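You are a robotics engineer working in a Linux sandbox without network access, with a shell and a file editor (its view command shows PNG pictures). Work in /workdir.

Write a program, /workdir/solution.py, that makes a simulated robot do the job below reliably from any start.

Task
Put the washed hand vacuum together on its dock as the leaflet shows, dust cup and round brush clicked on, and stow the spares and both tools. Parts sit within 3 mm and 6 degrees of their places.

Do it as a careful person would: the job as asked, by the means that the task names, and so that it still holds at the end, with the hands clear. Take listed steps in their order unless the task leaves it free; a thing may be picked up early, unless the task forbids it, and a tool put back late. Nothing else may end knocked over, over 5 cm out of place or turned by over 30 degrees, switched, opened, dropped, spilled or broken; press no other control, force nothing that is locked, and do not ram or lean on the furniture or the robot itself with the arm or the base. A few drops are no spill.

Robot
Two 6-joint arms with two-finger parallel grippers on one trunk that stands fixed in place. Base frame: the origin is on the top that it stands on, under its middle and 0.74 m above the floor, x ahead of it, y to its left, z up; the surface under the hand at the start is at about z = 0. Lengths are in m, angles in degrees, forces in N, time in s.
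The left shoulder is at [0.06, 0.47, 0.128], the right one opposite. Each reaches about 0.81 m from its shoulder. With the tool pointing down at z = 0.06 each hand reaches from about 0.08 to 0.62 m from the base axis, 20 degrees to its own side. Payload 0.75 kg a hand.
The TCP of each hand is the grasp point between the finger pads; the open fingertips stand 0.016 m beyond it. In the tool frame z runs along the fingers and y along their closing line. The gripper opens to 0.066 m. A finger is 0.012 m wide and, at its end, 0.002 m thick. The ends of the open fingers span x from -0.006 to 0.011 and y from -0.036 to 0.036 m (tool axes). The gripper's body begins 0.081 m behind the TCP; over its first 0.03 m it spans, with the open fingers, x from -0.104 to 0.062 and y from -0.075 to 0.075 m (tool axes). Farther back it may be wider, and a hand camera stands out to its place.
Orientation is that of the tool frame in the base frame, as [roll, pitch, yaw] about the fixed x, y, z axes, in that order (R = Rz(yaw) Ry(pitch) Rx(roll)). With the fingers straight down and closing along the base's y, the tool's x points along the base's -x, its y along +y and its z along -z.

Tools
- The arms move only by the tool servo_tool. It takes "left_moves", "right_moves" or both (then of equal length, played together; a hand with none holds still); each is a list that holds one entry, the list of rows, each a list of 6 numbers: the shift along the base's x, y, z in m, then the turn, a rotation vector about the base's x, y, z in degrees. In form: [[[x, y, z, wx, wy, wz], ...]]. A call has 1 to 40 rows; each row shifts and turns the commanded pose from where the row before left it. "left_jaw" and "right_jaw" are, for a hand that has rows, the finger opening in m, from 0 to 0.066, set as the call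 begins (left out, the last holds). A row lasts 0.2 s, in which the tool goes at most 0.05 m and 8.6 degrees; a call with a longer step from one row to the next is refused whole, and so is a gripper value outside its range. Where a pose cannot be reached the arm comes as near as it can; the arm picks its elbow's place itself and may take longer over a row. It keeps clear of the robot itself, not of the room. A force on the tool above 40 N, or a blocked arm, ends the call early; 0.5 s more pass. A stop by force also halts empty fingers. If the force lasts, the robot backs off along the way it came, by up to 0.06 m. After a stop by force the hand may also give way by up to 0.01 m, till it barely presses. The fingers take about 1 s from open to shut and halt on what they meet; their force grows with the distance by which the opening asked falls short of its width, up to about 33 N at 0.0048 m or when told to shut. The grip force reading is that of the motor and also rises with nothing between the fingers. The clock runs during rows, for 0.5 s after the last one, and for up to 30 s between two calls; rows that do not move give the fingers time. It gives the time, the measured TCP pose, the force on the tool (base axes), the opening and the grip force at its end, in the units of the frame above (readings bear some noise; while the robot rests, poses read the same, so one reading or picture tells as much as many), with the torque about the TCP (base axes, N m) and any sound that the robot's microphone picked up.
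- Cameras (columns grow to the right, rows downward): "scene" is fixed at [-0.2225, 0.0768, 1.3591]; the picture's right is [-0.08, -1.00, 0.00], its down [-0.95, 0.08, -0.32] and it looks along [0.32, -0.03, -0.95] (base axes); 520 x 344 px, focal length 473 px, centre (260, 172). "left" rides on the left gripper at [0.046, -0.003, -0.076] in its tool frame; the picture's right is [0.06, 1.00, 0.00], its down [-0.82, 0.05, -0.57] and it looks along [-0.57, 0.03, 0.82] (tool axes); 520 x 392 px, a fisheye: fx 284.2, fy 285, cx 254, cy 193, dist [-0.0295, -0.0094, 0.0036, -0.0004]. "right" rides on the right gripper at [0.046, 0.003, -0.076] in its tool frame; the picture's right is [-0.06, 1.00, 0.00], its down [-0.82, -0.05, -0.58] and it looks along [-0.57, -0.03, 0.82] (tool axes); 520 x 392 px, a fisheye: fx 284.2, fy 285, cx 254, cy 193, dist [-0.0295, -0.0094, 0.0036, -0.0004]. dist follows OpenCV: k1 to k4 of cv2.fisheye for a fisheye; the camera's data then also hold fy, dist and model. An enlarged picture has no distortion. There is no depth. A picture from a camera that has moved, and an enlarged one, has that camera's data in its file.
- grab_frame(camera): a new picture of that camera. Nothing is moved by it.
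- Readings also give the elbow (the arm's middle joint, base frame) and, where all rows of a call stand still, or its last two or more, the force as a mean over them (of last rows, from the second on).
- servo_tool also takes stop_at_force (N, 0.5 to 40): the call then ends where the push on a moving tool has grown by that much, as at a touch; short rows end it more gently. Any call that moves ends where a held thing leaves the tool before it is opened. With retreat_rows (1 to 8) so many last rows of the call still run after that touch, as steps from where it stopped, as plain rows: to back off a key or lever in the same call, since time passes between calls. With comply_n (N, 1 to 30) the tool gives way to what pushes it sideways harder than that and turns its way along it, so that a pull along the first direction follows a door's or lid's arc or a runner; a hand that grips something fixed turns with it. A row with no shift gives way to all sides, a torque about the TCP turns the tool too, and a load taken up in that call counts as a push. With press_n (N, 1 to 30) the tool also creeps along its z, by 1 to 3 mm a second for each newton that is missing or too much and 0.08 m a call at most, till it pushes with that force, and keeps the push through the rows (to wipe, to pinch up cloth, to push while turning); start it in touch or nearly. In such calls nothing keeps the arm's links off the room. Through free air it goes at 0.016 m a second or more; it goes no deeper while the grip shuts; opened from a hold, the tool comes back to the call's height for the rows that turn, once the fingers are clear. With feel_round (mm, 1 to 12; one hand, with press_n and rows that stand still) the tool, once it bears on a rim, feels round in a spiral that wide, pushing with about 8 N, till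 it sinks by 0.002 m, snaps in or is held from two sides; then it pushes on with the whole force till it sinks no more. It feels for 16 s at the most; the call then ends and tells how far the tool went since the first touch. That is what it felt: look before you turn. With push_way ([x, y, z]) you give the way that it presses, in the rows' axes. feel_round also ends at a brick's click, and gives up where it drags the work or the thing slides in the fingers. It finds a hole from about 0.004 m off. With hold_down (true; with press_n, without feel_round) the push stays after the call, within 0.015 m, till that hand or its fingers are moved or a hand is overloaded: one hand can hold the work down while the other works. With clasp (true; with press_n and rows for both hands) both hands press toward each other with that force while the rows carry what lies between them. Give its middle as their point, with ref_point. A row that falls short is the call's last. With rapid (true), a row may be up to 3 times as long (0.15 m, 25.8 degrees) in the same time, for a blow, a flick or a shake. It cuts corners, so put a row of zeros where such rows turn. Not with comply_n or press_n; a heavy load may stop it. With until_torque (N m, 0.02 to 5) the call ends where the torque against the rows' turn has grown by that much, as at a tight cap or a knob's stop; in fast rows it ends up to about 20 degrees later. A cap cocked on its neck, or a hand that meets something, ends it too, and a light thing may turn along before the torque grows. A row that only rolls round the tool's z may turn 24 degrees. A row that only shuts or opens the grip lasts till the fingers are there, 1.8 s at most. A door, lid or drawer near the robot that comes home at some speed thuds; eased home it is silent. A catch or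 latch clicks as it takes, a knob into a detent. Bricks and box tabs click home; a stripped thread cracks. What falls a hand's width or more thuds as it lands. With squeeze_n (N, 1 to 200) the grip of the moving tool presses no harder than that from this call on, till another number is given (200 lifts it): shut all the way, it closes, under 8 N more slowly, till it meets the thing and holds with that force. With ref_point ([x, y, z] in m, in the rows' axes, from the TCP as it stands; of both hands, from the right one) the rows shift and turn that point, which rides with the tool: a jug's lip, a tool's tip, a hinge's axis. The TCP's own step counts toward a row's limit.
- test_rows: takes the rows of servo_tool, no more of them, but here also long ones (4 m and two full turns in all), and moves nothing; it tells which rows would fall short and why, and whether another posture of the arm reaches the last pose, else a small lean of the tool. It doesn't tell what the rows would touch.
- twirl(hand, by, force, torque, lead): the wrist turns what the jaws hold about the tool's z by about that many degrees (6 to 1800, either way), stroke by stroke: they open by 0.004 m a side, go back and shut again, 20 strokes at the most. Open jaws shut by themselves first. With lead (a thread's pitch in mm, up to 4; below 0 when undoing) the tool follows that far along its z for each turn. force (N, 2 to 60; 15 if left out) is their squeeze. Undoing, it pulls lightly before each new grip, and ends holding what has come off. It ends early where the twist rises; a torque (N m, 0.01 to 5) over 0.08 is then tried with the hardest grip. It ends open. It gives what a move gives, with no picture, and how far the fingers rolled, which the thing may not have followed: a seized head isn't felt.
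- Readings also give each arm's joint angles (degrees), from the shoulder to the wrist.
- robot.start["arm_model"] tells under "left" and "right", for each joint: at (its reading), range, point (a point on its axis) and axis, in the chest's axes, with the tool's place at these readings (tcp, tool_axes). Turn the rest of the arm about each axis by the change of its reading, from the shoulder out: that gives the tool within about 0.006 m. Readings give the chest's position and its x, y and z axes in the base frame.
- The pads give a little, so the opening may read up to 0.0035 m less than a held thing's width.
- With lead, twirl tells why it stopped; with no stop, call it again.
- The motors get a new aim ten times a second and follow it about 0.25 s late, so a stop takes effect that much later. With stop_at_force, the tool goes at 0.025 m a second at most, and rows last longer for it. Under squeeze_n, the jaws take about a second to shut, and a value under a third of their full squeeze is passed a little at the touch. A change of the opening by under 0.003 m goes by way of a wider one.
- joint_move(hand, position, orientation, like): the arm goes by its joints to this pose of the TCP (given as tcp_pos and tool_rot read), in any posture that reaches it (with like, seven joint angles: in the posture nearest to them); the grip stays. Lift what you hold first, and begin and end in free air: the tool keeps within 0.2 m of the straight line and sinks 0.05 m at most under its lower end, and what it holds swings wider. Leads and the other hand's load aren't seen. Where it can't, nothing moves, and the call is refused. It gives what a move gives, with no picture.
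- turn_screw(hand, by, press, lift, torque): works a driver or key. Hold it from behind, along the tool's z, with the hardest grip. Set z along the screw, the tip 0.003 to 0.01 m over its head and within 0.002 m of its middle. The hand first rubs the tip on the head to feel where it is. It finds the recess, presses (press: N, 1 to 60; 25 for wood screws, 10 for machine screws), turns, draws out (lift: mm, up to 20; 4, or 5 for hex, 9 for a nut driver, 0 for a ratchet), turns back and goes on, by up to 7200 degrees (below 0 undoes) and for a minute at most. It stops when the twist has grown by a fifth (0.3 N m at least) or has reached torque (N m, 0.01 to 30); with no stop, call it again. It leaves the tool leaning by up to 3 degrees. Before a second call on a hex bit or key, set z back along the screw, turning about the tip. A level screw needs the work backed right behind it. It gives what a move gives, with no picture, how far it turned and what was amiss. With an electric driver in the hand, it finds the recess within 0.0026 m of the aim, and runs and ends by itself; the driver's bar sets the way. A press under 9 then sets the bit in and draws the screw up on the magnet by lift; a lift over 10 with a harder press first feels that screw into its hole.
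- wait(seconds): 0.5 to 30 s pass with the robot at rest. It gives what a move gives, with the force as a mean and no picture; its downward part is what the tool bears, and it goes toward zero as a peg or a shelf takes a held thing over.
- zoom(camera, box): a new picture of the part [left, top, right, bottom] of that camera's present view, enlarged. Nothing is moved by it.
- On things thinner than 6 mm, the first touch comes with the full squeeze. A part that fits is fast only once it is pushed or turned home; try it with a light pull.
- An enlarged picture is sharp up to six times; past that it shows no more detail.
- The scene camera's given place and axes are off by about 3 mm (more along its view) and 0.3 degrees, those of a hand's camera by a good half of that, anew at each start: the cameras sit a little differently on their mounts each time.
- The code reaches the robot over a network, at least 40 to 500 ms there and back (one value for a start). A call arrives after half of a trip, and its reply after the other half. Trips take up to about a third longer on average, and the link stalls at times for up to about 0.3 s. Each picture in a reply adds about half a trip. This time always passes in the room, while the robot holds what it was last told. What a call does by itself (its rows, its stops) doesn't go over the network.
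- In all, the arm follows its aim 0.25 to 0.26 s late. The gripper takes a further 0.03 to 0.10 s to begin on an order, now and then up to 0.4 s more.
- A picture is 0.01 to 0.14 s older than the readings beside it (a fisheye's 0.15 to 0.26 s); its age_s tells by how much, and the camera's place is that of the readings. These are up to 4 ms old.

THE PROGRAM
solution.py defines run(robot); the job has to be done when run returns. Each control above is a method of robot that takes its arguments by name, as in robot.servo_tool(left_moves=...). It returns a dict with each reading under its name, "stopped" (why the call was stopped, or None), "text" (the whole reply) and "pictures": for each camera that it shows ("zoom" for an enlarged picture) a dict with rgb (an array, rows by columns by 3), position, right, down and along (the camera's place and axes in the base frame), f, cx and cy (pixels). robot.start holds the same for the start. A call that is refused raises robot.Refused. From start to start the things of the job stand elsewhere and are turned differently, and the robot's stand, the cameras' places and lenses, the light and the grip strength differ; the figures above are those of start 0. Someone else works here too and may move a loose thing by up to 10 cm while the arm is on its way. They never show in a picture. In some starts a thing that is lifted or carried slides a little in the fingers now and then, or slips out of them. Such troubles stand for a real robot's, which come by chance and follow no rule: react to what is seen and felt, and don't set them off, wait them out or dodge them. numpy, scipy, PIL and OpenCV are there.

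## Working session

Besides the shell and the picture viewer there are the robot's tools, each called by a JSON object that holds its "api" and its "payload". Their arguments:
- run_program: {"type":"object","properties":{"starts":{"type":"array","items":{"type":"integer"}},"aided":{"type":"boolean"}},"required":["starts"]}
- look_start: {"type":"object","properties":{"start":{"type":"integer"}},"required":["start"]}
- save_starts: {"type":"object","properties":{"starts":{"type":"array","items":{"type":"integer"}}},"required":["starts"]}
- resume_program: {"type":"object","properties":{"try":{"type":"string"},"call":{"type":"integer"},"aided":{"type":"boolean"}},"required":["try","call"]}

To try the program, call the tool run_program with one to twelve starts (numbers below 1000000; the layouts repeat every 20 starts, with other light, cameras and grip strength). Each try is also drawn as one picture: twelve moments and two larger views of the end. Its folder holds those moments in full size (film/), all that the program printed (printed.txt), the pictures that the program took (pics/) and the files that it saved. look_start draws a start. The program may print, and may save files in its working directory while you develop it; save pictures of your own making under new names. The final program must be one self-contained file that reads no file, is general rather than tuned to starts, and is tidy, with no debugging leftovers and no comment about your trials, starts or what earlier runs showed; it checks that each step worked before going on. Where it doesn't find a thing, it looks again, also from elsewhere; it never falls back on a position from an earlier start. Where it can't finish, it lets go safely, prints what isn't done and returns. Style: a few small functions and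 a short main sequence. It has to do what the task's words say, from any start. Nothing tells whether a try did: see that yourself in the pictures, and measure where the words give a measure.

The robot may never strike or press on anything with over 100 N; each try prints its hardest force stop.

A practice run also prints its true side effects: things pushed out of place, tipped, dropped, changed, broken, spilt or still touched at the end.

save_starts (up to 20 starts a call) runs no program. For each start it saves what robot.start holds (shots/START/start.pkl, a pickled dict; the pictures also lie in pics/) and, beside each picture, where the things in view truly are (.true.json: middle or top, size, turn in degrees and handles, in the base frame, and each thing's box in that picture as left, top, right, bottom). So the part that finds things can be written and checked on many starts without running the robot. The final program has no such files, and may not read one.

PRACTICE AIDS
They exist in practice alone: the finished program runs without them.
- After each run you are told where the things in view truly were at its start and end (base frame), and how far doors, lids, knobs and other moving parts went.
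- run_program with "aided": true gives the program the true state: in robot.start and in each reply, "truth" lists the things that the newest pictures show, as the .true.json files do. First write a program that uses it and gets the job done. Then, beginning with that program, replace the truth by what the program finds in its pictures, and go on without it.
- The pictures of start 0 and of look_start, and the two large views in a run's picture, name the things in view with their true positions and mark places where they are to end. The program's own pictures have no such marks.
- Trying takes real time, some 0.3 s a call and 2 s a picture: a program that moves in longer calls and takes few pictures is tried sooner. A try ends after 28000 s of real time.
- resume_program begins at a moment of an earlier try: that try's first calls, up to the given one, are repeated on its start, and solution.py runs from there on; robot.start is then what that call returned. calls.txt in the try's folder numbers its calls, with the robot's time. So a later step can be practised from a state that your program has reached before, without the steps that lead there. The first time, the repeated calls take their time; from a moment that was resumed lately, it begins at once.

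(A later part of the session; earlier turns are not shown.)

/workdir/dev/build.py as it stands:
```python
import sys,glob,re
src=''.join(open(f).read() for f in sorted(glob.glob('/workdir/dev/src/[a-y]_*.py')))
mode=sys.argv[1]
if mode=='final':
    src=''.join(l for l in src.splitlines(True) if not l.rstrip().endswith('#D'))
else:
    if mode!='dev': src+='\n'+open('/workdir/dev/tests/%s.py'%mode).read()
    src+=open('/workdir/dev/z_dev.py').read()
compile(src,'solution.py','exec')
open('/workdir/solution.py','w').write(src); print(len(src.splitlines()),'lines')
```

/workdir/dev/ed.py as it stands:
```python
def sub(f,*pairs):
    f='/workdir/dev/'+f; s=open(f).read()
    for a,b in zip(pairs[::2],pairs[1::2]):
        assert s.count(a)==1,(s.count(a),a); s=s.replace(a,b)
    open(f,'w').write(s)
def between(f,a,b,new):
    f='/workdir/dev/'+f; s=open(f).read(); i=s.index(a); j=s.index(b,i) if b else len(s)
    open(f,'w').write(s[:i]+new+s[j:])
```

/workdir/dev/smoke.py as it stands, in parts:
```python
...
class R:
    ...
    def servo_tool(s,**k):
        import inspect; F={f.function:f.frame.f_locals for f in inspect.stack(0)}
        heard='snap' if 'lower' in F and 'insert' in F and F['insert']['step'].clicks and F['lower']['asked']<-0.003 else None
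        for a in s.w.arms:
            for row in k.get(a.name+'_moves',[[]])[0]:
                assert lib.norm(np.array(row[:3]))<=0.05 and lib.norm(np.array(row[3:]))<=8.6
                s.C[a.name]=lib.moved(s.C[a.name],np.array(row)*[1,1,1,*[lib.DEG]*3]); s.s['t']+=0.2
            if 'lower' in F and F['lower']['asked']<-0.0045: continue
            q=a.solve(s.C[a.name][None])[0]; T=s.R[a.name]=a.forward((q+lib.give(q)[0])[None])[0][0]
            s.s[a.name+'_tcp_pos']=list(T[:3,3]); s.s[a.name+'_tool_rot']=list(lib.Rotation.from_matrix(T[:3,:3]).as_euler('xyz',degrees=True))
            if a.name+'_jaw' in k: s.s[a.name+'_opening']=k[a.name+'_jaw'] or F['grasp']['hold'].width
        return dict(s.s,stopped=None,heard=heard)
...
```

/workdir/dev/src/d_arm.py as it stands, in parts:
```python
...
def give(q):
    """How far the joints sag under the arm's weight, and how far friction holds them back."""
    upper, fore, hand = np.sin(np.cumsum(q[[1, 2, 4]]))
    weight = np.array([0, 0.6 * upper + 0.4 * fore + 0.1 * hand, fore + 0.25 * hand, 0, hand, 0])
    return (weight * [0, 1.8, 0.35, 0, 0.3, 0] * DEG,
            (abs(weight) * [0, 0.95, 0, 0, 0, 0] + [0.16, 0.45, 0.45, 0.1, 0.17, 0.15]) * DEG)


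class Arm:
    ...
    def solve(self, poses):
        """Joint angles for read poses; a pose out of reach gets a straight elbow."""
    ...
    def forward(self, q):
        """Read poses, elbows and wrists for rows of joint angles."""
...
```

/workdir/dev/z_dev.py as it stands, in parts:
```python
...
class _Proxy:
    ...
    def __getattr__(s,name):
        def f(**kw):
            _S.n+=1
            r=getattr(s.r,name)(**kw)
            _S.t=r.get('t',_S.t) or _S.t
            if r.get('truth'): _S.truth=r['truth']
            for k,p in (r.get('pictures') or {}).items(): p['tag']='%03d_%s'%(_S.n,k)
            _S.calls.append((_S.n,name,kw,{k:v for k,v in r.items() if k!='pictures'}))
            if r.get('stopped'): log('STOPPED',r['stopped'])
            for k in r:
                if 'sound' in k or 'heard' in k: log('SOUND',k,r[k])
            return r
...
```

```bash
cd /workdir/dev; grep -vE "follow| way |sight|grip|watch" /tmp/smoke/log.txt | sed -n 1,32p | sed -E 's/  +/ /g' | cut -c1-110
```

```text
1 t3 SOUND heard None
2 t7 SOUND heard None
4 t7 ===== motor 0.00 left 0.05 10.00
5 t9 SOUND heard None
7 t10 SOUND heard None
8 t11 SOUND heard None
9 t12 SOUND heard None
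9 t12 at [-2.68 3.12 28.64 0.86 0.97 0.05] motor xyz [219, 308, 67] yaw 1.0 tilt 0 foot 0
11 t13 SOUND heard None
12 t14 SOUND heard None
13 t15 SOUND heard None
13 t15 at [-2.19 1.65 6.8 0.78 0.65 -0.05] motor xyz [219, 308, 67] yaw 1.0 tilt 0 foot 0
15 t15 SOUND heard None
16 t16 SOUND heard None
17 t17 SOUND heard None
17 t17 at [-1.04 1.64 -4.73 0.6 0.69 0.06] motor xyz [219, 308, 67] yaw 1.0 tilt 0 foot 0
19 t18 SOUND heard None
20 t19 SOUND heard None
21 t19 SOUND heard None
21 t19 at [ 1.43 -2.06 6.26 -0.78 -0.87 -0.06] motor xyz [219, 308, 67] yaw 1.0 tilt 0 foot 0
22 t20 SOUND heard None
22 t20 closed 54.00 [ 1.43 -2.06 6.26 -0.78 -0.87 -0.06] [-0.3 -1.3 0. ]
23 t21 SOUND heard None
24 t21 lifted 54.00 [ 5.92 0.4 5.22 0.03 1.17 -0.06] motor xyz [219, 308, 67] yaw 1.0 tilt 0 foot 0
25 t23 SOUND heard None
26 t23 viewpoint (15, 0, 0.04, 15) 0.89 0.89
27 t27 SOUND heard None
31 t28 SOUND heard None
32 t29 SOUND heard None
33 t30 SOUND heard None
34 t30 SOUND heard None
36 t30 over [-2.06 -0.6 22.72 0.93 0.69 -0.32] motor xyz [219, 308, 67] yaw 1.0 tilt 0 foot 0
```

```bash
cd /workdir/dev; python3 - <<'E'
from ed import *
sub('smoke.py',"q=a.solve(s.C[a.name][None])[0]; T=s.R[a.name]=a.forward((q+lib.give(q)[0])[None])[0][0]",
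"q=a.solve(s.C[a.name][None])[0]; sag,band=lib.give(q); a.q=np.clip(a.q,q+sag-band-a.trim,q+sag+band-a.trim); T=s.R[a.name]=a.forward(a.q[None])[0][0]")
sub('z_dev.py',"if 'sound' in k or 'heard' in k:","if 'heard' in k and r[k]:")
E
python3 build.py dev; export OPENBLAS_NUM_THREADS=1; time timeout 500 python3 smoke.py 0 5 | uniq -c; grep -E "=====|staged|TROUBLE" /tmp/smoke/log.txt | head -30
```

```text
1759 lines
      1 The hand vacuum is together on its dock, and the spares and tools are stowed.
      1 calls 461 sim 393 real 25 cpu 25
      1 The hand vacuum is together on its dock, and the spares and tools are stowed.
      1 calls 466 sim 391 real 16 cpu 40
4 t7 ===== motor 0.00 left 0.05 10.00
45 t39 ===== disc 1.90 right 0.03 20.00
81 t69 ===== filter 0.31 left 0.03 10.00
121 t100 ===== guard 1.37 right 0.04 30.00
170 t138 ===== cup 1.46 left 0.02 30.00
223 t178 ===== brush 0.58 left 0.04 30.00
262 t214 ===== battery inf left 0.03 0.00
262 t214 staged 5.30 right 0.03 10.00 [ 0.19 -0.18  0.  ]
292 t238 ===== battery 2.46 left 0.03 40.00
336 t280 ===== filter 0.51 left 0.03 20.00
381 t318 ===== crevice 2.70 right 0.01 40.00
424 t355 ===== upholstery 0.65 right 0.06 20.00
real	0m41.077s
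user	0m39.411s
sys	0m0.609s
```

{"api": "run_program", "payload": {"starts": [0,3,6,9,10,11,21,5], "aided": true}}

```text
start 0: the program ran to its end; ended at 1009 s after 783 calls; force stops 0; side effects: none; picture: runs/018_start0/film.png
truly, at the start (base frame, m): charging dock middle [0.348, 0.055, 0.026], turned -70.0 degrees; motor unit middle [0.271, 0.321, 0.067], turned -169.0 degrees; scent disc middle [0.177, 0.055, 0.006], turned 124.0 degrees; pleated filter middle [0.192, 0.304, 0.028], turned 110.0 degrees; mesh guard middle [0.512, -0.278, 0.026], turned 123.0 degrees; spare battery middle [0.135, -0.169, 0.031], turned -19.0 degrees; pleated filter middle [0.128, 0.228, 0.028], turned 161.0 degrees; crevice tool middle [0.308, -0.173, 0.058], turned 11.0 degrees; upholstery tool middle [0.463, -0.209, 0.03], turned -88.0 degrees; dust cup middle [0.098, 0.034, 0.053], turned -85.0 degrees; round dusting brush middle [0.221, -0.228, 0.028], turned -166.0 degrees; leaflet middle [0.583, 0.04, 0.133], turned -90.0 degrees
truly, at the end (base frame, m): charging dock middle [0.348, 0.055, 0.026], turned -71.0 degrees; motor unit middle [0.348, 0.055, 0.075], turned 162.0 degrees; pleated filter middle [0.307, 0.17, 0.036], turned -168.0 degrees; mesh guard middle [0.348, 0.055, 0.167], turned 132.0 degrees; spare battery middle [0.326, 0.118, 0.039], turned -71.0 degrees; crevice tool middle [0.368, -0.005, 0.09], turned 110.0 degrees; upholstery tool middle [0.387, -0.054, 0.062], turned -71.0 degrees; dust cup middle [0.348, 0.055, 0.186], turned -52.0 degrees; round dusting brush middle [0.348, 0.055, 0.247], turned 120.0 degrees
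Setback: the filter is not seen at its seat.
Setback: the filter is not where it was.
The hand vacuum is together on its dock, and the spares and tools are stowed.
calls 783 sim 1007 real 1386 cpu 114

start 3: the program ran to its end; ended at 7929 s after 2647 calls; force stops 0; side effects: none; picture: runs/018_start3/film.png
truly, at the start (base frame, m): charging dock middle [0.334, -0.06, 0.026], turned -90.0 degrees; motor unit middle [0.366, 0.159, 0.067], turned -124.0 degrees; scent disc middle [0.445, 0.13, 0.006], turned -98.0 degrees; pleated filter middle [0.225, 0.034, 0.028], turned 153.0 degrees; mesh guard middle [0.432, -0.283, 0.026], turned -143.0 degrees; spare battery middle [0.156, 0.049, 0.031], turned 25.0 degrees; pleated filter middle [0.35, 0.348, 0.028], turned -63.0 degrees; crevice tool middle [0.295, -0.368, 0.058], turned 112.0 degrees; upholstery tool middle [0.157, -0.255, 0.03], turned -141.0 degrees; dust cup middle [0.192, 0.203, 0.053], turned -158.0 degrees; round dusting brush middle [0.441, 0.012, 0.028], turned -174.0 degrees; leaflet middle [0.583, -0.06, 0.133], turned -90.0 degrees
truly, at the end (base frame, m): charging dock middle [0.334, -0.06, 0.026], turned -90.0 degrees; motor unit middle [0.334, -0.061, 0.075], turned -144.0 degrees; pleated filter middle [0.294, 0.039, 0.053], turned -29.0 degrees; mesh guard middle [0.298, 0.046, 0.055], turned -29.0 degrees; spare battery middle [0.156, 0.049, 0.031], turned 25.0 degrees; pleated filter middle [0.334, -0.06, 0.156], turned 132.0 degrees; crevice tool middle [0.295, -0.368, 0.058], turned 112.0 degrees; upholstery tool middle [0.157, -0.255, 0.03], turned -141.0 degrees; dust cup middle [0.304, 0.055, 0.058], turned -29.0 degrees; round dusting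 brush middle [0.477, 0.007, 0.031], turned -161.0 degrees
Setback: the filter is not where it was.
Setback: the motor is not where it was.
Setback: the filter is not where it seemed to be.
Setback: the guard is not where it seemed to be.
Setback: the guard is not where it seemed to be.
Setback: the guard is not where it seemed to be.
Setback: the guard is not where it seemed to be.
Setback: the guard is not where it seemed to be.
Setback: the guard is not where it seemed to be.
Setback: the guard is not where it seemed to be.
Setback: the guard is not where it seemed to be.
Setback: the guard is not where it seemed to be.
Setback: the guard is not where it seemed to be.
Setback: the guard is not where it seemed to be.
Setback: the guard is not where it seemed to be.
Setback: the guard is not where it seemed to be.
Not done: mesh guard, dust cup, round brush, spare battery, spare filter, crevice tool, upholstery tool
calls 2647 sim 7928 real 11640 cpu 5277

start 6: the program ran to its end; ended at 1795 s after 786 calls; force stops 0; side effects: none; picture: runs/018_start6/film.png
truly, at the start (base frame, m): charging dock middle [0.385, 0.049, 0.026], turned -83.0 degrees; motor unit middle [0.411, 0.429, 0.067], turned -81.0 degrees; scent disc middle [0.217, 0.261, 0.006], turned -89.0 degrees; pleated filter middle [0.43, 0.316, 0.028], turned 50.0 degrees; mesh guard middle [0.253, 0.17, 0.026], turned -54.0 degrees; spare battery middle [0.199, 0.049, 0.031], turned 74.0 degrees; pleated filter middle [0.301, 0.314, 0.028], turned 4.0 degrees; crevice tool middle [0.221, -0.139, 0.058], turned 173.0 degrees; upholstery tool middle [0.307, -0.233, 0.03], turned -29.0 degrees; dust cup middle [0.16, 0.162, 0.053], turned 26.0 degrees; round dusting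 brush middle [0.244, -0.046, 0.028], turned 80.0 degrees; leaflet middle [0.576, 0.015, 0.133], turned -90.0 degrees
truly, at the end (base frame, m): charging dock middle [0.385, 0.049, 0.026], turned -83.0 degrees; motor unit middle [0.385, 0.049, 0.075], turned -133.0 degrees; mesh guard middle [0.385, 0.049, 0.167], turned -2.0 degrees; spare battery middle [0.199, 0.049, 0.031], turned 74.0 degrees; pleated filter middle [0.301, 0.314, 0.028], turned 4.0 degrees; crevice tool middle [0.221, -0.139, 0.058], turned 173.0 degrees; upholstery tool middle [0.307, -0.233, 0.03], turned -29.0 degrees; dust cup middle [0.385, 0.049, 0.186], turned 17.0 degrees; round dusting brush middle [0.244, -0.046, 0.028], turned 80.0 degrees
Setback: the dust cup is not to be seen.
Setback: the cup is out of reach.
Setback: the cup is not where it seemed to be.
Setback: the cup is not where it seemed to be.
Setback: the cup is not where it seemed to be.
Setback: the cup is not where it seemed to be.
Setback: the cup is not where it seemed to be.
Setback: the cup is not where it was.
Setback: the cup is out of reach.
Setback: the cup is out of reach.
Setback: the cup is out of reach.
Setback: the cup is not where it was.
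Setback: the cup is not where it seemed to be.
Setback: the cup is not where it seemed to be.
Not done: dust cup, round brush, spare battery, spare filter, crevice tool, upholstery tool
calls 786 sim 1795 real 2932 cpu 1013

start 9: the program ran to its end; ended at 1531 s after 1114 calls; force stops 0; side effects: none; picture: runs/018_start9/film.png
truly, at the start (base frame, m): charging dock middle [0.239, 0.045, 0.026], turned 90.0 degrees; motor unit middle [0.308, 0.426, 0.067], turned 111.0 degrees; scent disc middle [0.15, 0.254, 0.006], turned -129.0 degrees; pleated filter middle [0.234, 0.331, 0.028], turned 14.0 degrees; mesh guard middle [0.088, 0.243, 0.026], turned 12.0 degrees; spare battery middle [0.116, 0.162, 0.031], turned 56.0 degrees; pleated filter middle [0.355, 0.244, 0.028], turned 124.0 degrees; crevice tool middle [0.356, -0.002, 0.058], turned -96.0 degrees; upholstery tool middle [0.088, 0.02, 0.03], turned 41.0 degrees; dust cup middle [0.006, 0.251, 0.053], turned -29.0 degrees; round dusting brush middle [0.298, -0.18, 0.028], turned 172.0 degrees; leaflet middle [0.52, 0.12, 0.133], turned -92.0 degrees
truly, at the end (base frame, m): charging dock middle [0.239, 0.045, 0.026], turned 90.0 degrees; motor unit middle [0.239, 0.046, 0.075], turned 48.0 degrees; pleated filter middle [0.24, -0.076, 0.036], turned 172.0 degrees; mesh guard middle [0.238, 0.046, 0.167], turned 92.0 degrees; spare battery middle [0.24, -0.02, 0.039], turned 90.0 degrees; crevice tool middle [0.239, 0.109, 0.09], turned -90.0 degrees; upholstery tool middle [0.239, 0.161, 0.062], turned 90.0 degrees; dust cup middle [0.239, 0.046, 0.186], turned 10.0 degrees; round dusting brush middle [0.239, 0.046, 0.247], turned -113.0 degrees
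Setback: the disc slipped out of the fingers.
Setback: the battery slipped out of the fingers.
Setback: the filter is not seen at its seat.
Setback: the filter is not where it was.
Setback: the filter is not seen at its seat.
Setback: the filter is not where it was.
The hand vacuum is together on its dock, and the spares and tools are stowed.
calls 1114 sim 1528 real 2097 cpu 242

start 10: the program ran to its end; ended at 806 s after 626 calls; force stops 0; side effects: none; picture: runs/018_start10/film.png
truly, at the start (base frame, m): charging dock middle [0.317, 0.059, 0.026], turned -88.0 degrees; motor unit middle [0.316, 0.307, 0.067], turned -90.0 degrees; scent disc middle [0.126, 0.21, 0.006], turned -144.0 degrees; pleated filter middle [0.388, 0.257, 0.028], turned -63.0 degrees; mesh guard middle [0.178, 0.079, 0.026], turned 115.0 degrees; spare battery middle [0.186, -0.144, 0.031], turned -27.0 degrees; pleated filter middle [0.261, 0.395, 0.028], turned 31.0 degrees; crevice tool middle [0.173, -0.224, 0.058], turned 91.0 degrees; upholstery tool middle [0.135, -0.02, 0.03], turned -96.0 degrees; dust cup middle [0.409, 0.41, 0.053], turned 110.0 degrees; round dusting brush middle [0.28, -0.3, 0.028], turned 39.0 degrees; leaflet middle [0.56, 0.04, 0.133], turned -87.0 degrees
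truly, at the end (base frame, m): charging dock middle [0.317, 0.059, 0.026], turned -88.0 degrees; motor unit middle [0.317, 0.059, 0.075], turned -117.0 degrees; mesh guard middle [0.318, 0.058, 0.167], turned 147.0 degrees; spare battery middle [0.316, 0.124, 0.039], turned -88.0 degrees; pleated filter middle [0.314, 0.18, 0.036], turned 4.0 degrees; crevice tool middle [0.319, -0.004, 0.09], turned 92.0 degrees; upholstery tool middle [0.32, -0.057, 0.062], turned -88.0 degrees; dust cup middle [0.317, 0.059, 0.186], turned 57.0 degrees; round dusting brush middle [0.317, 0.059, 0.247], turned -35.0 degrees
The hand vacuum is together on its dock, and the spares and tools are stowed.
calls 626 sim 803 real 1137 cpu 84

start 11: the program ran to its end; ended at 867 s after 611 calls; force stops 0; side effects: none; picture: runs/018_start11/film.png
truly, at the start (base frame, m): charging dock middle [0.317, 0.044, 0.026], turned -92.0 degrees; motor unit middle [0.141, 0.207, 0.067], turned -19.0 degrees; scent disc middle [0.184, 0.046, 0.006], turned -100.0 degrees; pleated filter middle [0.068, -0.11, 0.028], turned 63.0 degrees; mesh guard middle [0.195, -0.209, 0.026], turned -126.0 degrees; spare battery middle [0.329, -0.234, 0.031], turned 167.0 degrees; pleated filter middle [0.252, 0.275, 0.028], turned -178.0 degrees; crevice tool middle [0.004, -0.132, 0.058], turned 96.0 degrees; upholstery tool middle [0.301, -0.357, 0.03], turned 45.0 degrees; dust cup middle [0.083, 0.116, 0.053], turned -136.0 degrees; round dusting brush middle [0.168, -0.061, 0.028], turned -53.0 degrees; leaflet middle [0.52, -0.138, 0.133], turned -91.0 degrees
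truly, at the end (base frame, m): charging dock middle [0.317, 0.044, 0.026], turned -92.0 degrees; motor unit middle [0.317, 0.044, 0.075], turned -12.0 degrees; pleated filter middle [0.322, 0.165, 0.036], turned 132.0 degrees; mesh guard middle [0.318, 0.046, 0.167], turned -177.0 degrees; spare battery middle [0.319, 0.11, 0.039], turned 88.0 degrees; crevice tool middle [0.314, -0.019, 0.09], turned 88.0 degrees; upholstery tool middle [0.312, -0.072, 0.062], turned 87.0 degrees; dust cup middle [0.317, 0.044, 0.186], turned -109.0 degrees; round dusting brush middle [0.317, 0.044, 0.247], turned -12.0 degrees; leaflet middle [0.52, -0.138, 0.133], turned -91.0 degrees
The hand vacuum is together on its dock, and the spares and tools are stowed.
calls 611 sim 863 real 1172 cpu 82

start 21: the program ran to its end; ended at 3023 s after 1489 calls; force stops 0; side effects: none; picture: runs/018_start21/film.png
truly, at the start (base frame, m): charging dock middle [0.33, 0.05, 0.026], turned -86.0 degrees; motor unit middle [0.186, 0.061, 0.067], turned -115.0 degrees; scent disc middle [0.178, -0.065, 0.006], turned -32.0 degrees; pleated filter middle [0.139, 0.244, 0.028], turned 131.0 degrees; mesh guard middle [0.305, -0.256, 0.026], turned 91.0 degrees; spare battery middle [0.34, -0.167, 0.031], turned 76.0 degrees; pleated filter middle [0.308, 0.364, 0.028], turned -179.0 degrees; crevice tool middle [0.108, 0.022, 0.058], turned 103.0 degrees; upholstery tool middle [0.426, -0.334, 0.03], turned -113.0 degrees; dust cup middle [0.488, 0.221, 0.053], turned 102.0 degrees; round dusting brush middle [0.147, -0.207, 0.028], turned 42.0 degrees; leaflet middle [0.546, -0.066, 0.133], turned -83.0 degrees
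truly, at the end (base frame, m): charging dock middle [0.33, 0.05, 0.026], turned -86.0 degrees; motor unit middle [0.281, 0.324, 0.026], turned -32.0 degrees; pleated filter middle [0.195, -0.002, 0.028], turned 31.0 degrees; mesh guard middle [0.233, 0.244, 0.024], turned 149.0 degrees; spare battery middle [0.34, -0.167, 0.031], turned 76.0 degrees; crevice tool middle [0.108, 0.022, 0.058], turned 103.0 degrees; upholstery tool middle [0.426, -0.334, 0.03], turned -113.0 degrees; dust cup middle [0.225, 0.228, 0.028], turned 149.0 degrees; round dusting brush middle [0.147, -0.207, 0.028], turned 42.0 degrees
Setback: the cup slipped out of the fingers.
Setback: the arm was stopped on its way.
Setback: the dust cup is not to be seen.
Setback: the cup is not where it seemed to be.
Setback: the cup is not where it was.
Setback: the cup is not where it seemed to be.
Setback: the cup is not where it seemed to be.
Setback: the cup is not where it seemed to be.
Setback: the cup is not where it seemed to be.
Setback: the cup is out of reach.
Setback: the cup is not where it seemed to be.
Setback: the motor is not where it was.
Setback: the filter is not where it seemed to be.
Setback: the filter is not where it seemed to be.
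Setback: the filter is not where it seemed to be.
Setback: the filter is not where it seemed to be.
Setback: the motor is not where it was.
Setback: the filter is out of reach.
Setback: the filter is not where it seemed to be.
Setback: the filter is not where it was.
Setback: the filter is not where it seemed to be.
Setback: the filter is not where it seemed to be.
Setback: the filter is not where it was.
Setback: the filter is not where it was.
Setback: the filter is not where it seemed to be.
Not done: filter, mesh guard, dust cup, round brush, spare battery, spare filter, crevice tool, upholstery tool
calls 1489 sim 3023 real 5054 cpu 2009

start 5: the program ran to its end; ended at 846 s after 602 calls; force stops 0; side effects: none; picture: runs/018_start5/film.png
truly, at the start (base frame, m): charging dock middle [0.334, 0.04, 0.026], turned -90.0 degrees; motor unit middle [0.219, 0.308, 0.067], turned 1.0 degrees; scent disc middle [0.432, -0.059, 0.006], turned 61.0 degrees; pleated filter middle [0.158, 0.117, 0.028], turned 169.0 degrees; mesh guard middle [0.284, -0.18, 0.026], turned -130.0 degrees; spare battery middle [0.36, -0.157, 0.031], turned -7.0 degrees; pleated filter middle [0.223, 0.167, 0.028], turned 151.0 degrees; crevice tool middle [0.241, 0.004, 0.058], turned 6.0 degrees; upholstery tool middle [0.309, -0.256, 0.03], turned -5.0 degrees; dust cup middle [0.305, 0.326, 0.053], turned -70.0 degrees; round dusting brush middle [0.1, -0.037, 0.028], turned -96.0 degrees; leaflet middle [0.573, -0.004, 0.133], turned -88.0 degrees
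truly, at the end (base frame, m): charging dock middle [0.334, 0.04, 0.026], turned -90.0 degrees; motor unit middle [0.334, 0.039, 0.075], turned -16.0 degrees; pleated filter middle [0.334, 0.161, 0.036], turned 155.0 degrees; mesh guard middle [0.333, 0.04, 0.167], turned -55.0 degrees; spare battery middle [0.333, 0.106, 0.039], turned 90.0 degrees; crevice tool middle [0.333, -0.024, 0.09], turned 91.0 degrees; upholstery tool middle [0.334, -0.076, 0.062], turned 90.0 degrees; dust cup middle [0.334, 0.039, 0.186], turned -119.0 degrees; round dusting brush middle [0.334, 0.039, 0.247], turned -21.0 degrees
The hand vacuum is together on its dock, and the spares and tools are stowed.
calls 602 sim 843 real 1125 cpu 80
```

```bash
cd /workdir/dev; ./lg 18:3 0 420 "TROUBLE|=====|FIND|END|fetch|SOUND|STOPPED|check \w+ True" | head -50
```

```text
5 FIND leaflet 004_scene [1.03] [572.03 -58.8 132.3] 61.9 -89.8 
6 FIND dock 004_scene [1.22] [338.95 -59.6 25.9] 0.0 -90.0 dock xyz [334, -60, 26] yaw -90.0 tilt 0 foot 0
7 FIND motor 004_scene [1.12] [370.86 159.1 66.5] 0.0 0.6 motor xyz [366, 159, 67] yaw -124.0 tilt 0 foot 0
8 FIND battery 004_scene [0.87] [161.65 49.4 31.] 0.0 24.7 battery xyz [156, 49, 31] yaw 25.0 tilt 0 foot 0
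9 FIND upholstery 004_scene [1.3] [162.27 -254.07 30.0] 0.0 38.7 upholstery xyz [157, -255, 30] yaw -141.0 tilt 0 foot 0
10 FIND filter 004_scene [1.05] [354.66 347.8 27.5] 0.0 -0.0 filter xyz [225, 34, 28] yaw 153.0 tilt 0 foot 0 | filter xyz [350, 348, 28] yaw -63.0 tilt 0 foot 0
11 FIND filter 004_scene [1.0] [229.78 34.08 27.5] 0.0 -0.3 filter xyz [225, 34, 28] yaw 153.0 tilt 0 foot 0 | filter xyz [350, 348, 28] yaw -63.0 tilt 0 foot 0
12 FIND disc 004_scene [1.24] [450.14 130.1 6.1] 0.0 0.5 disc xyz [445, 130, 6] yaw -98.0 tilt 0 foot 0
13 FIND brush 004_scene [0.96] [446.68 12.5 28.] 0.0 1.5 brush xyz [441, 12, 28] yaw -174.0 tilt 0 foot 0
14 FIND cup 004_scene [0.92] [196.78 203.1 52.5] 0.0 -0.9 cup xyz [192, 203, 53] yaw -158.0 tilt 0 foot 0
15 FIND crevice 004_scene [1.13] [299.44 -366.8 57.5] 0.0 111.7 crevice xyz [295, -368, 58] yaw 112.0 tilt 0 foot 0
16 FIND guard 004_scene [0.86] [436.16 -281.5 26.] 0.0 0.1 guard xyz [432, -283, 26] yaw -143.0 tilt 0 foot 0
16 ===== motor 1.07 left 0.05 20.00
61 END [-0.34 -0.83 0.1 0.1 -0.2 74.5] True motor xyz [334, -61, 75] yaw -140.0 tilt 0 foot 8
76 check motor True 0.77 0 0.94 [-0.5 -0.9 -0.0 -0.0 0. -0.4] motor xyz [334, -61, 75] yaw -140.0 tilt 0 foot 8
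76 ===== disc 2.21 left 0.03 20.00
110 END [0. 0. 0. -0.01 0.04 60.] True disc xyz [334, -62, 123] yaw -127.0 tilt 0 foot 117
111 END [1.85 -1.06 -0.9 0.2 -0.2 59.9] True disc xyz [334, -62, 123] yaw -127.0 tilt 0 foot 117
125 check disc True 0.74 0 0.51 [0.8 -0.5 0. 0. -0. -0.0] disc xyz [334, -62, 123] yaw -127.0 tilt 0 foot 117
125 ===== filter 0.11 right 0.03 20.00
128 TROUBLE the filter is not where it was
141 FIND filter 140_scene [0.98, 0.0, 0.0] [217.7 116.49 27.5] 0.01 -0.6 filter xyz [212, 116, 28] yaw 160.0 tilt 0 foot 0 | filter xyz [350, 348, 28] yaw -63.0 tilt 0 fo
142 check disc True 0.73 0.74 0.5 [1.2 -1.9 -0. 0. -0. 0.0] disc xyz [334, -62, 123] yaw -127.0 tilt 0 foot 117
146 FIND filter 145_left [0.81, 0.0, 0.0] [218.05 116.72 27.5] 0.0 2.5 filter xyz [212, 116, 28] yaw 160.0 tilt 0 foot 0 | filter xyz [350, 348, 28] yaw -63.0 tilt 0 foot
159 check disc True 0.71 0.73 0.5 [0.8 -0.5 0. 0. -0. -0.0] disc xyz [334, -62, 123] yaw -127.0 tilt 0 foot 117
159 ===== filter 0.19 right 0.03 20.00
202 END [-0.01 -1.63 -0.4 -0.1 0.1 73.8] True filter xyz [333, -61, 156] yaw 144.0 tilt 0 foot 129 | filter xyz [350, 348, 28] yaw -63.0 tilt 0 foot 0
215 check filter True 0.95 0 0.97 [-1.1 -1.2 -0. 0.0 -0. -0.2] filter xyz [333, -61, 156] yaw 144.0 tilt 0 foot 129 | filter xyz [350, 348, 28] yaw -63.0 tilt 0 foot 0
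215 ===== guard 0.24 right 0.04 20.00
260 END [1.13 0.75 -0.9 -0.2 0.4 135.2] True guard xyz [334, -58, 167] yaw -98.0 tilt 0 foot 141
273 check guard True 0.95 0 1.00 [0.0 1.0 -0.0 0.0 -0.0 -0.1] guard xyz [334, -58, 167] yaw -98.0 tilt 0 foot 141
273 ===== cup 2.89 right 0.02 40.00
323 SOUND heard snap
339 check cup True 0.27 0 1.00 [-0.2 -1.0 -0.0 0.0 -0.0 -0.5] cup xyz [334, -60, 186] yaw -172.0 tilt 0 foot 133
340 check guard True 0.58 0.95 1.0 [0.0 0.9 -0. 0.0 -0.0 -0.0] guard xyz [334, -58, 167] yaw -98.0 tilt 0 foot 141
341 check filter True 0.02 0.95 0.9 [-2.1 5.3 0. -0. -0. 0.0] filter xyz [350, 348, 28] yaw -63.0 tilt 0 foot 0
342 check disc True -0.27 0.73 0.5 [1.8 2.2 0. -0. 0. 0.] 
342 ===== filter 1.31 left 0.03 30.00
364 TROUBLE the motor is not where it was
374 FIND dock 373_scene [1.19] [339.09 -59.9 25.9] 0.0 -90.0 dock xyz [334, -60, 26] yaw -90.0 tilt 0 foot 0
382 FIND filter 373_scene [0.45, 0.0, 0.0, 0.48] [398.28 -9.3 14.4] 99.3 164.9 filter xyz [414, 544, 260] yaw -79.0 tilt 39 foot 229
387 FIND cup 373_scene [0.53, 0.63] [359.61 -43.3 87.4] 40.2 -156.5 cup xyz [334, -61, 186] yaw -176.0 tilt 0 foot 133
395 FIND guard 373_scene [0.57, 0.59] [406.06 -8.7 15.3] 78.4 140.1 guard xyz [333, -60, 167] yaw -106.0 tilt 0 foot 141
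407 FIND filter 398_right [0.36, 0.0, 0.23, 0.36] [390.77 100.8 14.4] 90.2 -106.1 filter xyz [413, 547, 262] yaw -79.0 tilt 38 foot 231
415 FIND cup 398_right [0.45, 0.5] [417.55 43.08 62.] 48.3 137.9 cup xyz [334, -61, 186] yaw -176.0 tilt 0 foot 133
```

```bash
cd /workdir/dev; ./lg 18:6 0 440 "TROUBLE|=====|FIND|END|fetch|SOUND|STOPPED|check \w+ True" | head -50
```

```text
8 FIND leaflet 004_scene [0.52] [424.16 -36.7 132.3] 62.0 -92.2 
9 FIND dock 004_scene [1.06] [390.57 55.6 26.0] 0.0 -83.4 dock xyz [385, 49, 26] yaw -83.0 tilt 0 foot 0
13 FIND motor 004_scene [0.38] [508.34 -170.5 66.5] 0.0 0.7 motor xyz [411, 429, 67] yaw -81.0 tilt 0 foot 0
14 FIND battery 004_scene [1.21] [204.35 55.4 30.9] 0.0 73.8 battery xyz [199, 49, 31] yaw 74.0 tilt 0 foot 0
15 FIND upholstery 004_scene [1.27] [312.66 -227.2 30.0] 0.0 151.1 upholstery xyz [307, -233, 30] yaw -29.0 tilt 0 foot 0
16 FIND filter 004_scene [1.21] [437.5 324.37 27.5] 0.0 -3.6 filter xyz [430, 316, 28] yaw 50.0 tilt 0 foot 0 | filter xyz [301, 314, 28] yaw 4.0 tilt 0 foot 0
17 FIND filter 004_scene [1.07] [307.54 322.1 27.5] 0.0 -0.6 filter xyz [430, 316, 28] yaw 50.0 tilt 0 foot 0 | filter xyz [301, 314, 28] yaw 4.0 tilt 0 foot 0
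18 FIND disc 004_scene [0.85] [223.42 268.9 6.1] 0.0 -2.3 disc xyz [217, 261, 6] yaw -89.0 tilt 0 foot 0
19 FIND brush 004_scene [1.16] [249.87 -39.6 27.9] 0.0 -1.3 brush xyz [244, -46, 28] yaw 80.0 tilt 0 foot 0
20 FIND cup 004_scene [0.84] [166.1 170.14 52.4] 0.0 0.0 cup xyz [160, 162, 53] yaw 26.0 tilt 0 foot 0
21 FIND crevice 004_scene [1.12] [226.51 -133.1 57.5] 0.0 -7.3 crevice xyz [221, -139, 58] yaw 173.0 tilt 0 foot 0
25 FIND guard 004_scene [0.37] [506.29 210.3 26.] 0.0 0.3 guard xyz [253, 170, 26] yaw -54.0 tilt 0 foot 0
32 FIND leaflet 028_scene [0.76] [491.6 -13.62 132.3] 62.0 -94.2 
33 FIND motor 028_scene [0.95] [418.49 438.4 66.5] 0.0 -0.8 motor xyz [411, 429, 67] yaw -81.0 tilt 0 foot 0
34 FIND guard 028_scene [1.03] [259.12 177.5 26.0] 0.0 -0.0 guard xyz [253, 170, 26] yaw -54.0 tilt 0 foot 0
35 ===== motor 0.00 left 0.05 10.00
83 END [0.49 -0.95 -0.0 0.1 -0.0 29.4] True motor xyz [385, 49, 75] yaw -132.0 tilt 0 foot 8
98 check motor True 0.63 0 0.87 [1.6 0.1 0.0 -0.0 -0.0 -0.3] motor xyz [385, 49, 75] yaw -132.0 tilt 0 foot 8
98 ===== disc 0.61 left 0.03 10.00
132 END [0. 0. 0. -0.02 -0.04 15.] True disc xyz [386, 49, 123] yaw -158.0 tilt 0 foot 117
133 END [2.01 0.44 -0.8 0.7 -0.7 15.6] True disc xyz [386, 49, 123] yaw -158.0 tilt 0 foot 117
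147 check disc True 0.00 0 0.00 [0. 0. 0. -0. 0. 0.] disc xyz [386, 49, 123] yaw -158.0 tilt 0 foot 117
147 ===== filter 0.31 left 0.03 20.00
187 END [0.74 1.71 -0.5 0.3 -0.0 13.9] True filter xyz [385, 49, 156] yaw -15.0 tilt 0 foot 129 | filter xyz [301, 314, 28] yaw 4.0 tilt 0 foot 0
200 check filter True 0.92 0 0.84 [2.2 1.1 -0. 0. 0. 0.1] filter xyz [385, 49, 156] yaw -15.0 tilt 0 foot 129 | filter xyz [301, 314, 28] yaw 4.0 tilt 0 foot 0
200 ===== guard 0.55 left 0.04 20.00
276 END [-0.09 0.94 -0.2 -0.4 -0.4 134.8] True guard xyz [385, 49, 167] yaw -2.0 tilt 0 foot 141
289 check guard True 0.96 0 1.00 [2.0 1.5 0.0 -0. 0. 0.0] guard xyz [385, 49, 167] yaw -2.0 tilt 0 foot 141
289 ===== cup 1.63 left 0.02 30.00
340 SOUND heard snap
356 check cup True 0.20 0 1.00 [2.9 1.5 0.0 0.0 -0. -0.0] cup xyz [385, 49, 186] yaw 17.0 tilt 0 foot 133
357 check guard True 0.74 0.96 1.0 [2.3 1.4 0.0 -0. 0. -0.0] guard xyz [385, 49, 167] yaw -2.0 tilt 0 foot 141
357 TROUBLE the dust cup is not to be seen
374 FIND cup 366_scene [0.53, 0.0, 0.0, 0.57] [515.6 -188.42 39.7] 83.3 150.4 cup xyz [385, 49, 186] yaw 17.0 tilt 0 foot 133
384 FIND cup 377_left [0.66, 0.0, 0.0, 0.72] [522.62 207.7 40.8] 58.9 10.0 cup xyz [385, 49, 186] yaw 17.0 tilt 0 foot 133
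385 check guard True 0.67 0.74 1.0 [2.3 1.5 0.0 -0. 0. 0.0] guard xyz [385, 49, 167] yaw -2.0 tilt 0 foot 141
396 FIND cup 388_left [0.5, 0.0, 0.0, 0.63] [527.51 215.6 41.8] 69.3 -3.2 cup xyz [385, 49, 186] yaw 17.0 tilt 0 foot 133
396 TROUBLE the cup is out of reach
407 check guard True 0.73 0.74 1.0 [2.3 1.3 0.0 -0. 0. 0.0] guard xyz [385, 49, 167] yaw -2.0 tilt 0 foot 141
415 FIND cup 409_left [0.44, 0.0, 0.0, 0.52] [527.04 213.7 37.4] 92.1 58.8 cup xyz [385, 49, 186] yaw 17.0 tilt 0 foot 133
415 TROUBLE the cup is not where it seemed to be
433 FIND cup 425_scene [0.5, 0.0, 0.0, 0.55] [521.83 -188.3 53.0] 63.0 -166.7 cup xyz [385, 49, 186] yaw 17.0 tilt 0 foot 133
```

```bash
cd /workdir/dev; ./lg 18:6 0 440 "check leaflet"; ./lg 18:21 0 700 "TROUBLE|=====|FIND|fetch|SOUND|STOPPED|check \w+ True|check leaf" | cut -c1-140 | head -75
```

```text
96 check leaflet False 0.70 0 0.86 [-0.0 -0.0 -0.0 -0.0 -0.0 -0.0] 
145 check leaflet False 0.70 0 0.86 [-0.3 -0.2 -0.0 -0.0 -0.0 -0.0] 
198 check leaflet False 0.69 0 0.84 [-0.1 -0.0 -0.0 -0.0 -0.0 -0.0] 
288 check leaflet False 0.70 0 0.83 [-0.1 -0.0 -0.0 -0.0 -0.0 -0.0] 
355 check leaflet False 0.69 0 0.81 [-0.0 -0.0 -0.0 -0.0 -0.0 -0.0] 
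365 check leaflet False 0.69 0 0.83 [0.0 0.0 -0.0 -0.0 -0.0 -0.0] 
405 check leaflet False 0.69 0 0.84 [-0.0 0.0 -0.0 -0.0 -0.0 -0.0] 
424 check leaflet False 0.69 0 0.84 [-0.0 0.0 -0.0 -0.0 -0.0 -0.0] 
8 FIND leaflet 004_scene [0.83] [519.54 -72.3 132.3] 61.9 -82.8 
9 FIND dock 004_scene [1.21] [326.47 47.5 26.0] 0.0 -86.2 dock xyz [330, 50, 26] yaw -86.0 tilt 0 foot 0
11 FIND motor 004_scene [0.88] [182.6 59.67 66.5] 0.0 -0.2 motor xyz [186, 61, 67] yaw -115.0 tilt 0 foot 0
12 FIND battery 004_scene [1.23] [335.24 -168.9 30.9] 0.0 75.7 battery xyz [340, -167, 31] yaw 76.0 tilt 0 foot 0
13 FIND upholstery 004_scene [1.28] [421.45 -338.3 30.0] 0.0 66.9 upholstery xyz [426, -334, 30] yaw -113.0 tilt 0 foot 0
14 FIND filter 004_scene [1.06] [136.33 242.7 27.5] 0.0 -0.6 filter xyz [139, 244, 28] yaw 131.0 tilt 0 foot 0 | filter xyz [308, 364, 28] y
18 FIND filter 004_scene [0.32] [315.24 -286.1 27.5] 0.0 0.2 filter xyz [139, 244, 28] yaw 131.0 tilt 0 foot 0 | filter xyz [308, 364, 28] y
19 FIND disc 004_scene [0.85] [173.88 -67.0 6.1] 0.0 -0.5 disc xyz [178, -65, 6] yaw -32.0 tilt 0 foot 0
20 FIND brush 004_scene [1.2] [142.07 -208.11 27.9] 0.0 3.0 brush xyz [147, -207, 28] yaw 42.0 tilt 0 foot 0
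24 FIND cup 004_scene [0.73] [486. 217.44 52.4] 0.0 -0.8 cup xyz [488, 221, 53] yaw 102.0 tilt 0 foot 0
26 FIND crevice 004_scene [1.2] [104.11 21.4 57.55] 0.0 102.8 crevice xyz [108, 22, 58] yaw 103.0 tilt 0 foot 0
27 FIND guard 004_scene [0.95] [300.16 -258.4 26.] 0.0 -1.7 guard xyz [305, -256, 26] yaw 91.0 tilt 0 foot 0
32 FIND filter 030_scene [0.04] [328. -36. 27.5] 0.00 0.0 filter xyz [139, 244, 28] yaw 131.0 tilt 0 foot 0 | filter xyz [308, 364, 28] yaw 
33 FIND filter 029_left [1.0] [306.87 361.25 27.4] 0.0 2.1 filter xyz [139, 244, 28] yaw 131.0 tilt 0 foot 0 | filter xyz [308, 364, 28] yaw
34 ===== motor 0.01 left 0.05 10.00
82 check leaflet False 0.72 0 0.98 [0.0 0.0 -0.0 -0.0 0.0 -0.0] 
93 check motor True 0.85 0 0.89 [0.5 0.5 0.0 0.0 -0.0 -0.0] motor xyz [330, 51, 75] yaw -97.0 tilt 0 foot 8
93 ===== disc 0.40 left 0.03 10.00
136 check leaflet False 0.73 0.72 0.9 [-0. -0.0 -0.0 -0.0 0.0 -0.] 
146 check disc True 0.02 0 0.02 [0. 0. 0. 0. -0. -0.] disc xyz [331, 51, 123] yaw -9.0 tilt 0 foot 117
146 ===== filter 0.27 left 0.03 10.00
194 check leaflet False 0.74 0.73 0.9 [0.0 -0.0 -0.0 -0.0 0.0 -0.0] 
203 check filter True 0.87 0 0.90 [0.4 0.9 -0.0 -0. -0. 0.2] filter xyz [139, 244, 28] yaw 131.0 tilt 0 foot 0 | filter xyz [330, 51, 156] y
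203 ===== guard 1.71 right 0.04 30.00
301 check leaflet False 0.75 0.74 0.9 [0.0 -0.0 -0.0 -0.0 0.0 -0.0] 
309 check guard True 0.93 0 1.00 [2.1 1.2 -0. 0. 0. -0.0] guard xyz [332, 52, 167] yaw 83.0 tilt 0 foot 141
309 ===== cup 1.15 left 0.02 30.00
324 TROUBLE the cup slipped out of the fingers
325 STOPPED stopped in row 1 (left hand): the held thing left the tool; the commanded pose is now the measured one
325 TROUBLE the arm was stopped on its way
328 check leaflet False 0.76 0.75 0.9 [0.0 -0.1 -0.0 -0.0 0.0 -0.0] 
343 FIND cup 335_scene [0.68, 0.0, 0.0, 0.63] [485.89 215.4 52.5] 0.0 -1.4 cup xyz [488, 219, 53] yaw 115.0 tilt 0 foot 0
348 FIND cup 346_left [0.77, 0.0, 0.0] [487.69 217.58 52.5] 0.0 -7.6 cup xyz [488, 219, 53] yaw 115.0 tilt 0 foot 0
349 check guard True 0.89 0.93 0.6 [2.2 1.2 0. 0. 0. -0.0] guard xyz [332, 52, 167] yaw 83.0 tilt 0 foot 141
355 FIND cup 352_left [0.79, 0.0, 0.0] [485.87 215.74 52.5] 0.0 -3.6 cup xyz [488, 219, 53] yaw 115.0 tilt 0 foot 0
358 check leaflet False 0.78 0.76 0.9 [-0.0 -0.0 -0.0 -0.0 0.0 0.0] 
366 check guard True 0.93 0.89 1.0 [2.2 1.2 -0. 0. 0. -0.0] guard xyz [332, 52, 167] yaw 83.0 tilt 0 foot 141
366 ===== cup 1.15 left 0.02 30.00
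436 SOUND heard snap
445 check leaflet False 0.79 0.78 0.8 [0.0 -0.1 -0.0 -0.0 0.0 -0.0] 
452 check cup True 0.29 0 1.00 [1.7 -0.2 0.0 0. -0.0 0.0] cup xyz [331, 51, 186] yaw 107.0 tilt 0 foot 133
453 check guard True 0.73 0.93 1.0 [2.3 0.4 0. 0. 0. 0.0] guard xyz [332, 51, 167] yaw 83.0 tilt 0 foot 141
453 TROUBLE the dust cup is not to be seen
455 check leaflet False 0.79 0.79 0.9 [-0.0 -0.0 -0.0 -0.0 0.0 0.] 
470 FIND cup 462_scene [0.59, 0.0, 0.0, 0.75] [513.92 114.9 46.4] 47.5 -105.2 cup xyz [331, 51, 186] yaw 107.0 tilt 0 foot 133
471 check guard True 0.71 0.73 1.0 [2.3 0.4 0. 0. -0. 0.0] guard xyz [332, 51, 167] yaw 83.0 tilt 0 foot 141
482 FIND cup 474_left [0.48, 0.0, 0.0, 0.58] [546.57 141.0 34.2] 116.1 9.0 cup xyz [331, 51, 186] yaw 107.0 tilt 0 foot 133
482 TROUBLE the cup is not where it seemed to be
485 check leaflet False 0.80 0.79 0.9 [-0. -0.0 -0.0 -0.0 0.0 0.0] 
500 FIND cup 492_scene [0.6, 0.0, 0.0, 0.74] [513. 117.85 49.7] 47.5 -89.0 cup xyz [331, 51, 186] yaw 107.0 tilt 0 foot 133
501 check guard True 0.71 0.73 1.0 [2.3 0.4 0. 0. -0. 0.0] guard xyz [332, 51, 167] yaw 83.0 tilt 0 foot 141
511 FIND cup 503_left [0.51, 0.0, 0.0, 0.58] [562.5 128.45 59.2] 56.1 -76.5 cup xyz [331, 51, 186] yaw 107.0 tilt 0 foot 133
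511 fetch cup 36.53 3.30 left 0.0 0.0 105.0 49.01
513 TROUBLE the cup is not where it was
516 check leaflet False 0.81 0.80 0.9 [0.0 -0.0 -0.0 -0.0 0.0 0.] 
531 FIND cup 523_scene [0.58, 0.0, 0.0, 0.73] [501.81 118.3 51.7] 47.5 -91.1 cup xyz [331, 51, 186] yaw 107.0 tilt 0 foot 133
532 check guard True 0.72 0.73 1.0 [2.3 0.4 0. 0. 0. 0.0] guard xyz [332, 51, 167] yaw 83.0 tilt 0 foot 141
542 FIND cup 534_left [0.52, 0.0, 0.0, 0.58] [551.28 138.9 33.3] 111.4 2.7 cup xyz [331, 51, 186] yaw 107.0 tilt 0 foot 133
542 TROUBLE the cup is not where it seemed to be
545 check leaflet False 0.81 0.81 0.9 [-0.1 0.0 -0.0 -0.0 0.0 0.0] 
560 FIND cup 552_scene [0.6, 0.0, 0.0, 0.74] [514.78 115.6 47.1] 47.5 -104.9 cup xyz [331, 51, 186] yaw 107.0 tilt 0 foot 133
561 check guard True 0.71 0.73 1.0 [2.3 0.4 0. 0. 0. 0.0] guard xyz [332, 51, 167] yaw 83.0 tilt 0 foot 141
571 FIND cup 563_left [0.46, 0.0, 0.0, 0.54] [548.75 137.1 30.8] 114.9 5.9 cup xyz [331, 51, 186] yaw 107.0 tilt 0 foot 133
571 TROUBLE the cup is not where it seemed to be
574 check leaflet False 0.82 0.81 0.9 [0.1 -0.1 -0.0 -0.0 0.0 -0.0] 
589 FIND cup 581_scene [0.59, 0.0, 0.0, 0.71] [512. 115.61 47.4] 47.5 -91.1 cup xyz [331, 51, 186] yaw 107.0 tilt 0 foot 133
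598 FIND cup 591_left [0.44, 0.0, 0.0, 0.66] [408.23 -127. 34.5] 127.1 116.8 cup xyz [331, 51, 186] yaw 107.0 tilt 0 foot 133
599 check guard True 0.69 0.73 0.6 [2.3 0.4 0. 0. 0. 0.1] guard xyz [332, 51, 167] yaw 83.0 tilt 0 foot 141
602 FIND cup 602_right [0.0, 0.0, 0.0, 0.0] cup xyz [331, 51, 186] yaw 107.0 tilt 0 foot 133
602 TROUBLE the cup is not where it seemed to be
605 check leaflet False 0.83 0.82 0.9 [-0.0 -0.0 -0.0 -0.0 0.0 -0.0] 
620 FIND cup 612_scene [0.58, 0.0, 0.0, 0.72] [515.14 115.7 47.1] 47.6 -105.6 cup xyz [331, 51, 186] yaw 107.0 tilt 0 foot 133
621 check guard True 0.71 0.73 1.0 [2.3 0.5 0. 0. 0. 0.0] guard xyz [332, 51, 167] yaw 83.0 tilt 0 foot 141
631 FIND cup 623_left [0.47, 0.0, 0.0, 0.54] [548.61 140.1 31.8] 114.6 0.8 cup xyz [331, 51, 186] yaw 107.0 tilt 0 foot 133
631 TROUBLE the cup is not where it seemed to be
```

```bash
cd /workdir/dev; ./lg 18:21 462 482 "appraise cup" | awk '$4+0.4*$6>0.56' | head -12; ./lg 18:6 366 400 "appraise cup" | awk '$4+0.4*$6>0.6' | head; ./lg 18:21 335 356 "appraise cup" | awk '$4+0.4*$6>0.6' | head;  ./lg 18:6 28 32 "appraise leaf" | awk '$4+0.4*$6>0.5' | head
```

```text
464 appraise cup 0.23 318 0.83 [504.5 122.1 26.7] 89.5 -173.86
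465 appraise cup 0.23 316 0.84 [505.0 121.5 26.0] 91.4 -171.87
465 appraise cup 0.23 307 0.86 [499.6 120.6 25.8] 90.4 -172.75
466 appraise cup 0.23 307 0.86 [499.3 121.0 26.3] 90.4 -172.77
466 appraise cup 0.23 308 0.90 [499.7 120.1 25.2] 92.0 -171.32
467 appraise cup 0.20 315 0.94 [519.0 137.0 43.2] 128.1 1.31
467 appraise cup 0.32 220 0.67 [481.0 136. 48.5] 141.6 -172.67
467 appraise cup 0.23 303 0.83 [486.3 154.8 64.6] 42.8 89.56
467 appraise cup 0.25 316 0.85 [483.7 135.0 43.3] 137.7 -81.08
467 appraise cup 0.24 295 0.88 [483.8 129.7 37.8] 131.3 -119.98
467 appraise cup 0.25 307 0.83 [482.0 132.7 41.0] 135.9 -103.65
468 appraise cup 0.28 274 0.74 [486.0 134.5 46.2] 139.1 -171.65
378 appraise cup 0.36 306 0.74 [542.1 215.2 26.7] 88.1 14.50
381 appraise cup 0.33 309 0.73 [540.3 214.2 31.8] 84.7 14.45
381 appraise cup 0.46 263 0.65 [522.6 207.7 40.8] 58.9 8.77
381 appraise cup 0.45 251 0.66 [528.7 210.8 30.5] 58.9 8.42
381 appraise cup 0.33 312 0.72 [548.3 216.7 25.6] 112.0 17.94
381 appraise cup 0.36 312 0.72 [549.6 216.5 29.2] 110.1 17.90
381 appraise cup 0.35 308 0.72 [547.0 215.8 30.6] 108.1 17.53
381 appraise cup 0.41 254 0.64 [520.5 206.7 44.5] 59.6 9.11
381 appraise cup 0.34 333 0.70 [541.7 211.2 49.5] 8.8 -58.73
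381 appraise cup 0.41 313 0.64 [515.3 202.8 61.1] 17.0 -13.68
338 appraise cup 0.42 235 0.65 [485.8 215.4 52.5] 0.0 106.82
341 appraise cup 0.28 250 0.81 [491.8 147.3 55.8] 48.2 62.09
341 appraise cup 0.29 248 0.78 [495.6 144.9 52.8] 49.7 57.75
342 appraise cup 0.43 242 0.51 [502.4 115.3 48.4] 47.5 -83.10
347 appraise cup 0.30 374 0.94 [514.7 224.4 27.3] 88.9 15.98
347 appraise cup 0.27 375 0.93 [512.3 228.6 27.5] 89.4 23.02
347 appraise cup 0.39 389 0.96 [487.6 217.5 52.5] 0.0 -8.73
347 appraise cup 0.29 387 0.88 [485.6 216.8 26.3] 88.1 -162.18
347 appraise cup 0.29 386 0.88 [486.8 217.1 25.5] 87.5 -161.85
347 appraise cup 0.29 371 0.91 [510.5 228.4 28.2] 90.5 24.41
29 appraise leaflet 0.41 157 0.48 [447.9 -35.4 132.3] 62.0 173.03
30 appraise leaflet 0.35 152 0.39 [488.5 -19.8 132.3] 62.0 177.06
30 appraise leaflet 0.41 157 0.48 [447.9 -35.2 132.3] 62.0 172.97
30 appraise leaflet 0.34 162 0.47 [435.7 -41.1 132.3] 62.0 172.25
31 appraise leaflet 0.36 154 0.42 [490.3 -20.0 132.3] 62.0 177.55
31 appraise leaflet 0.40 157 0.49 [449.4 -34.5 132.3] 62.0 173.07
31 appraise leaflet 0.35 152 0.41 [489.7 -20.7 132.3] 62.0 177.65
31 appraise leaflet 0.60 155 0.42 [491.6 -13.6 132.3] 62.0 175.74
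31 appraise leaflet 0.34 161 0.47 [436.4 -41. 132.3] 62.0 172.30
31 appraise leaflet 0.40 157 0.49 [449.1 -34.6 132.3] 62.0 173.06
```

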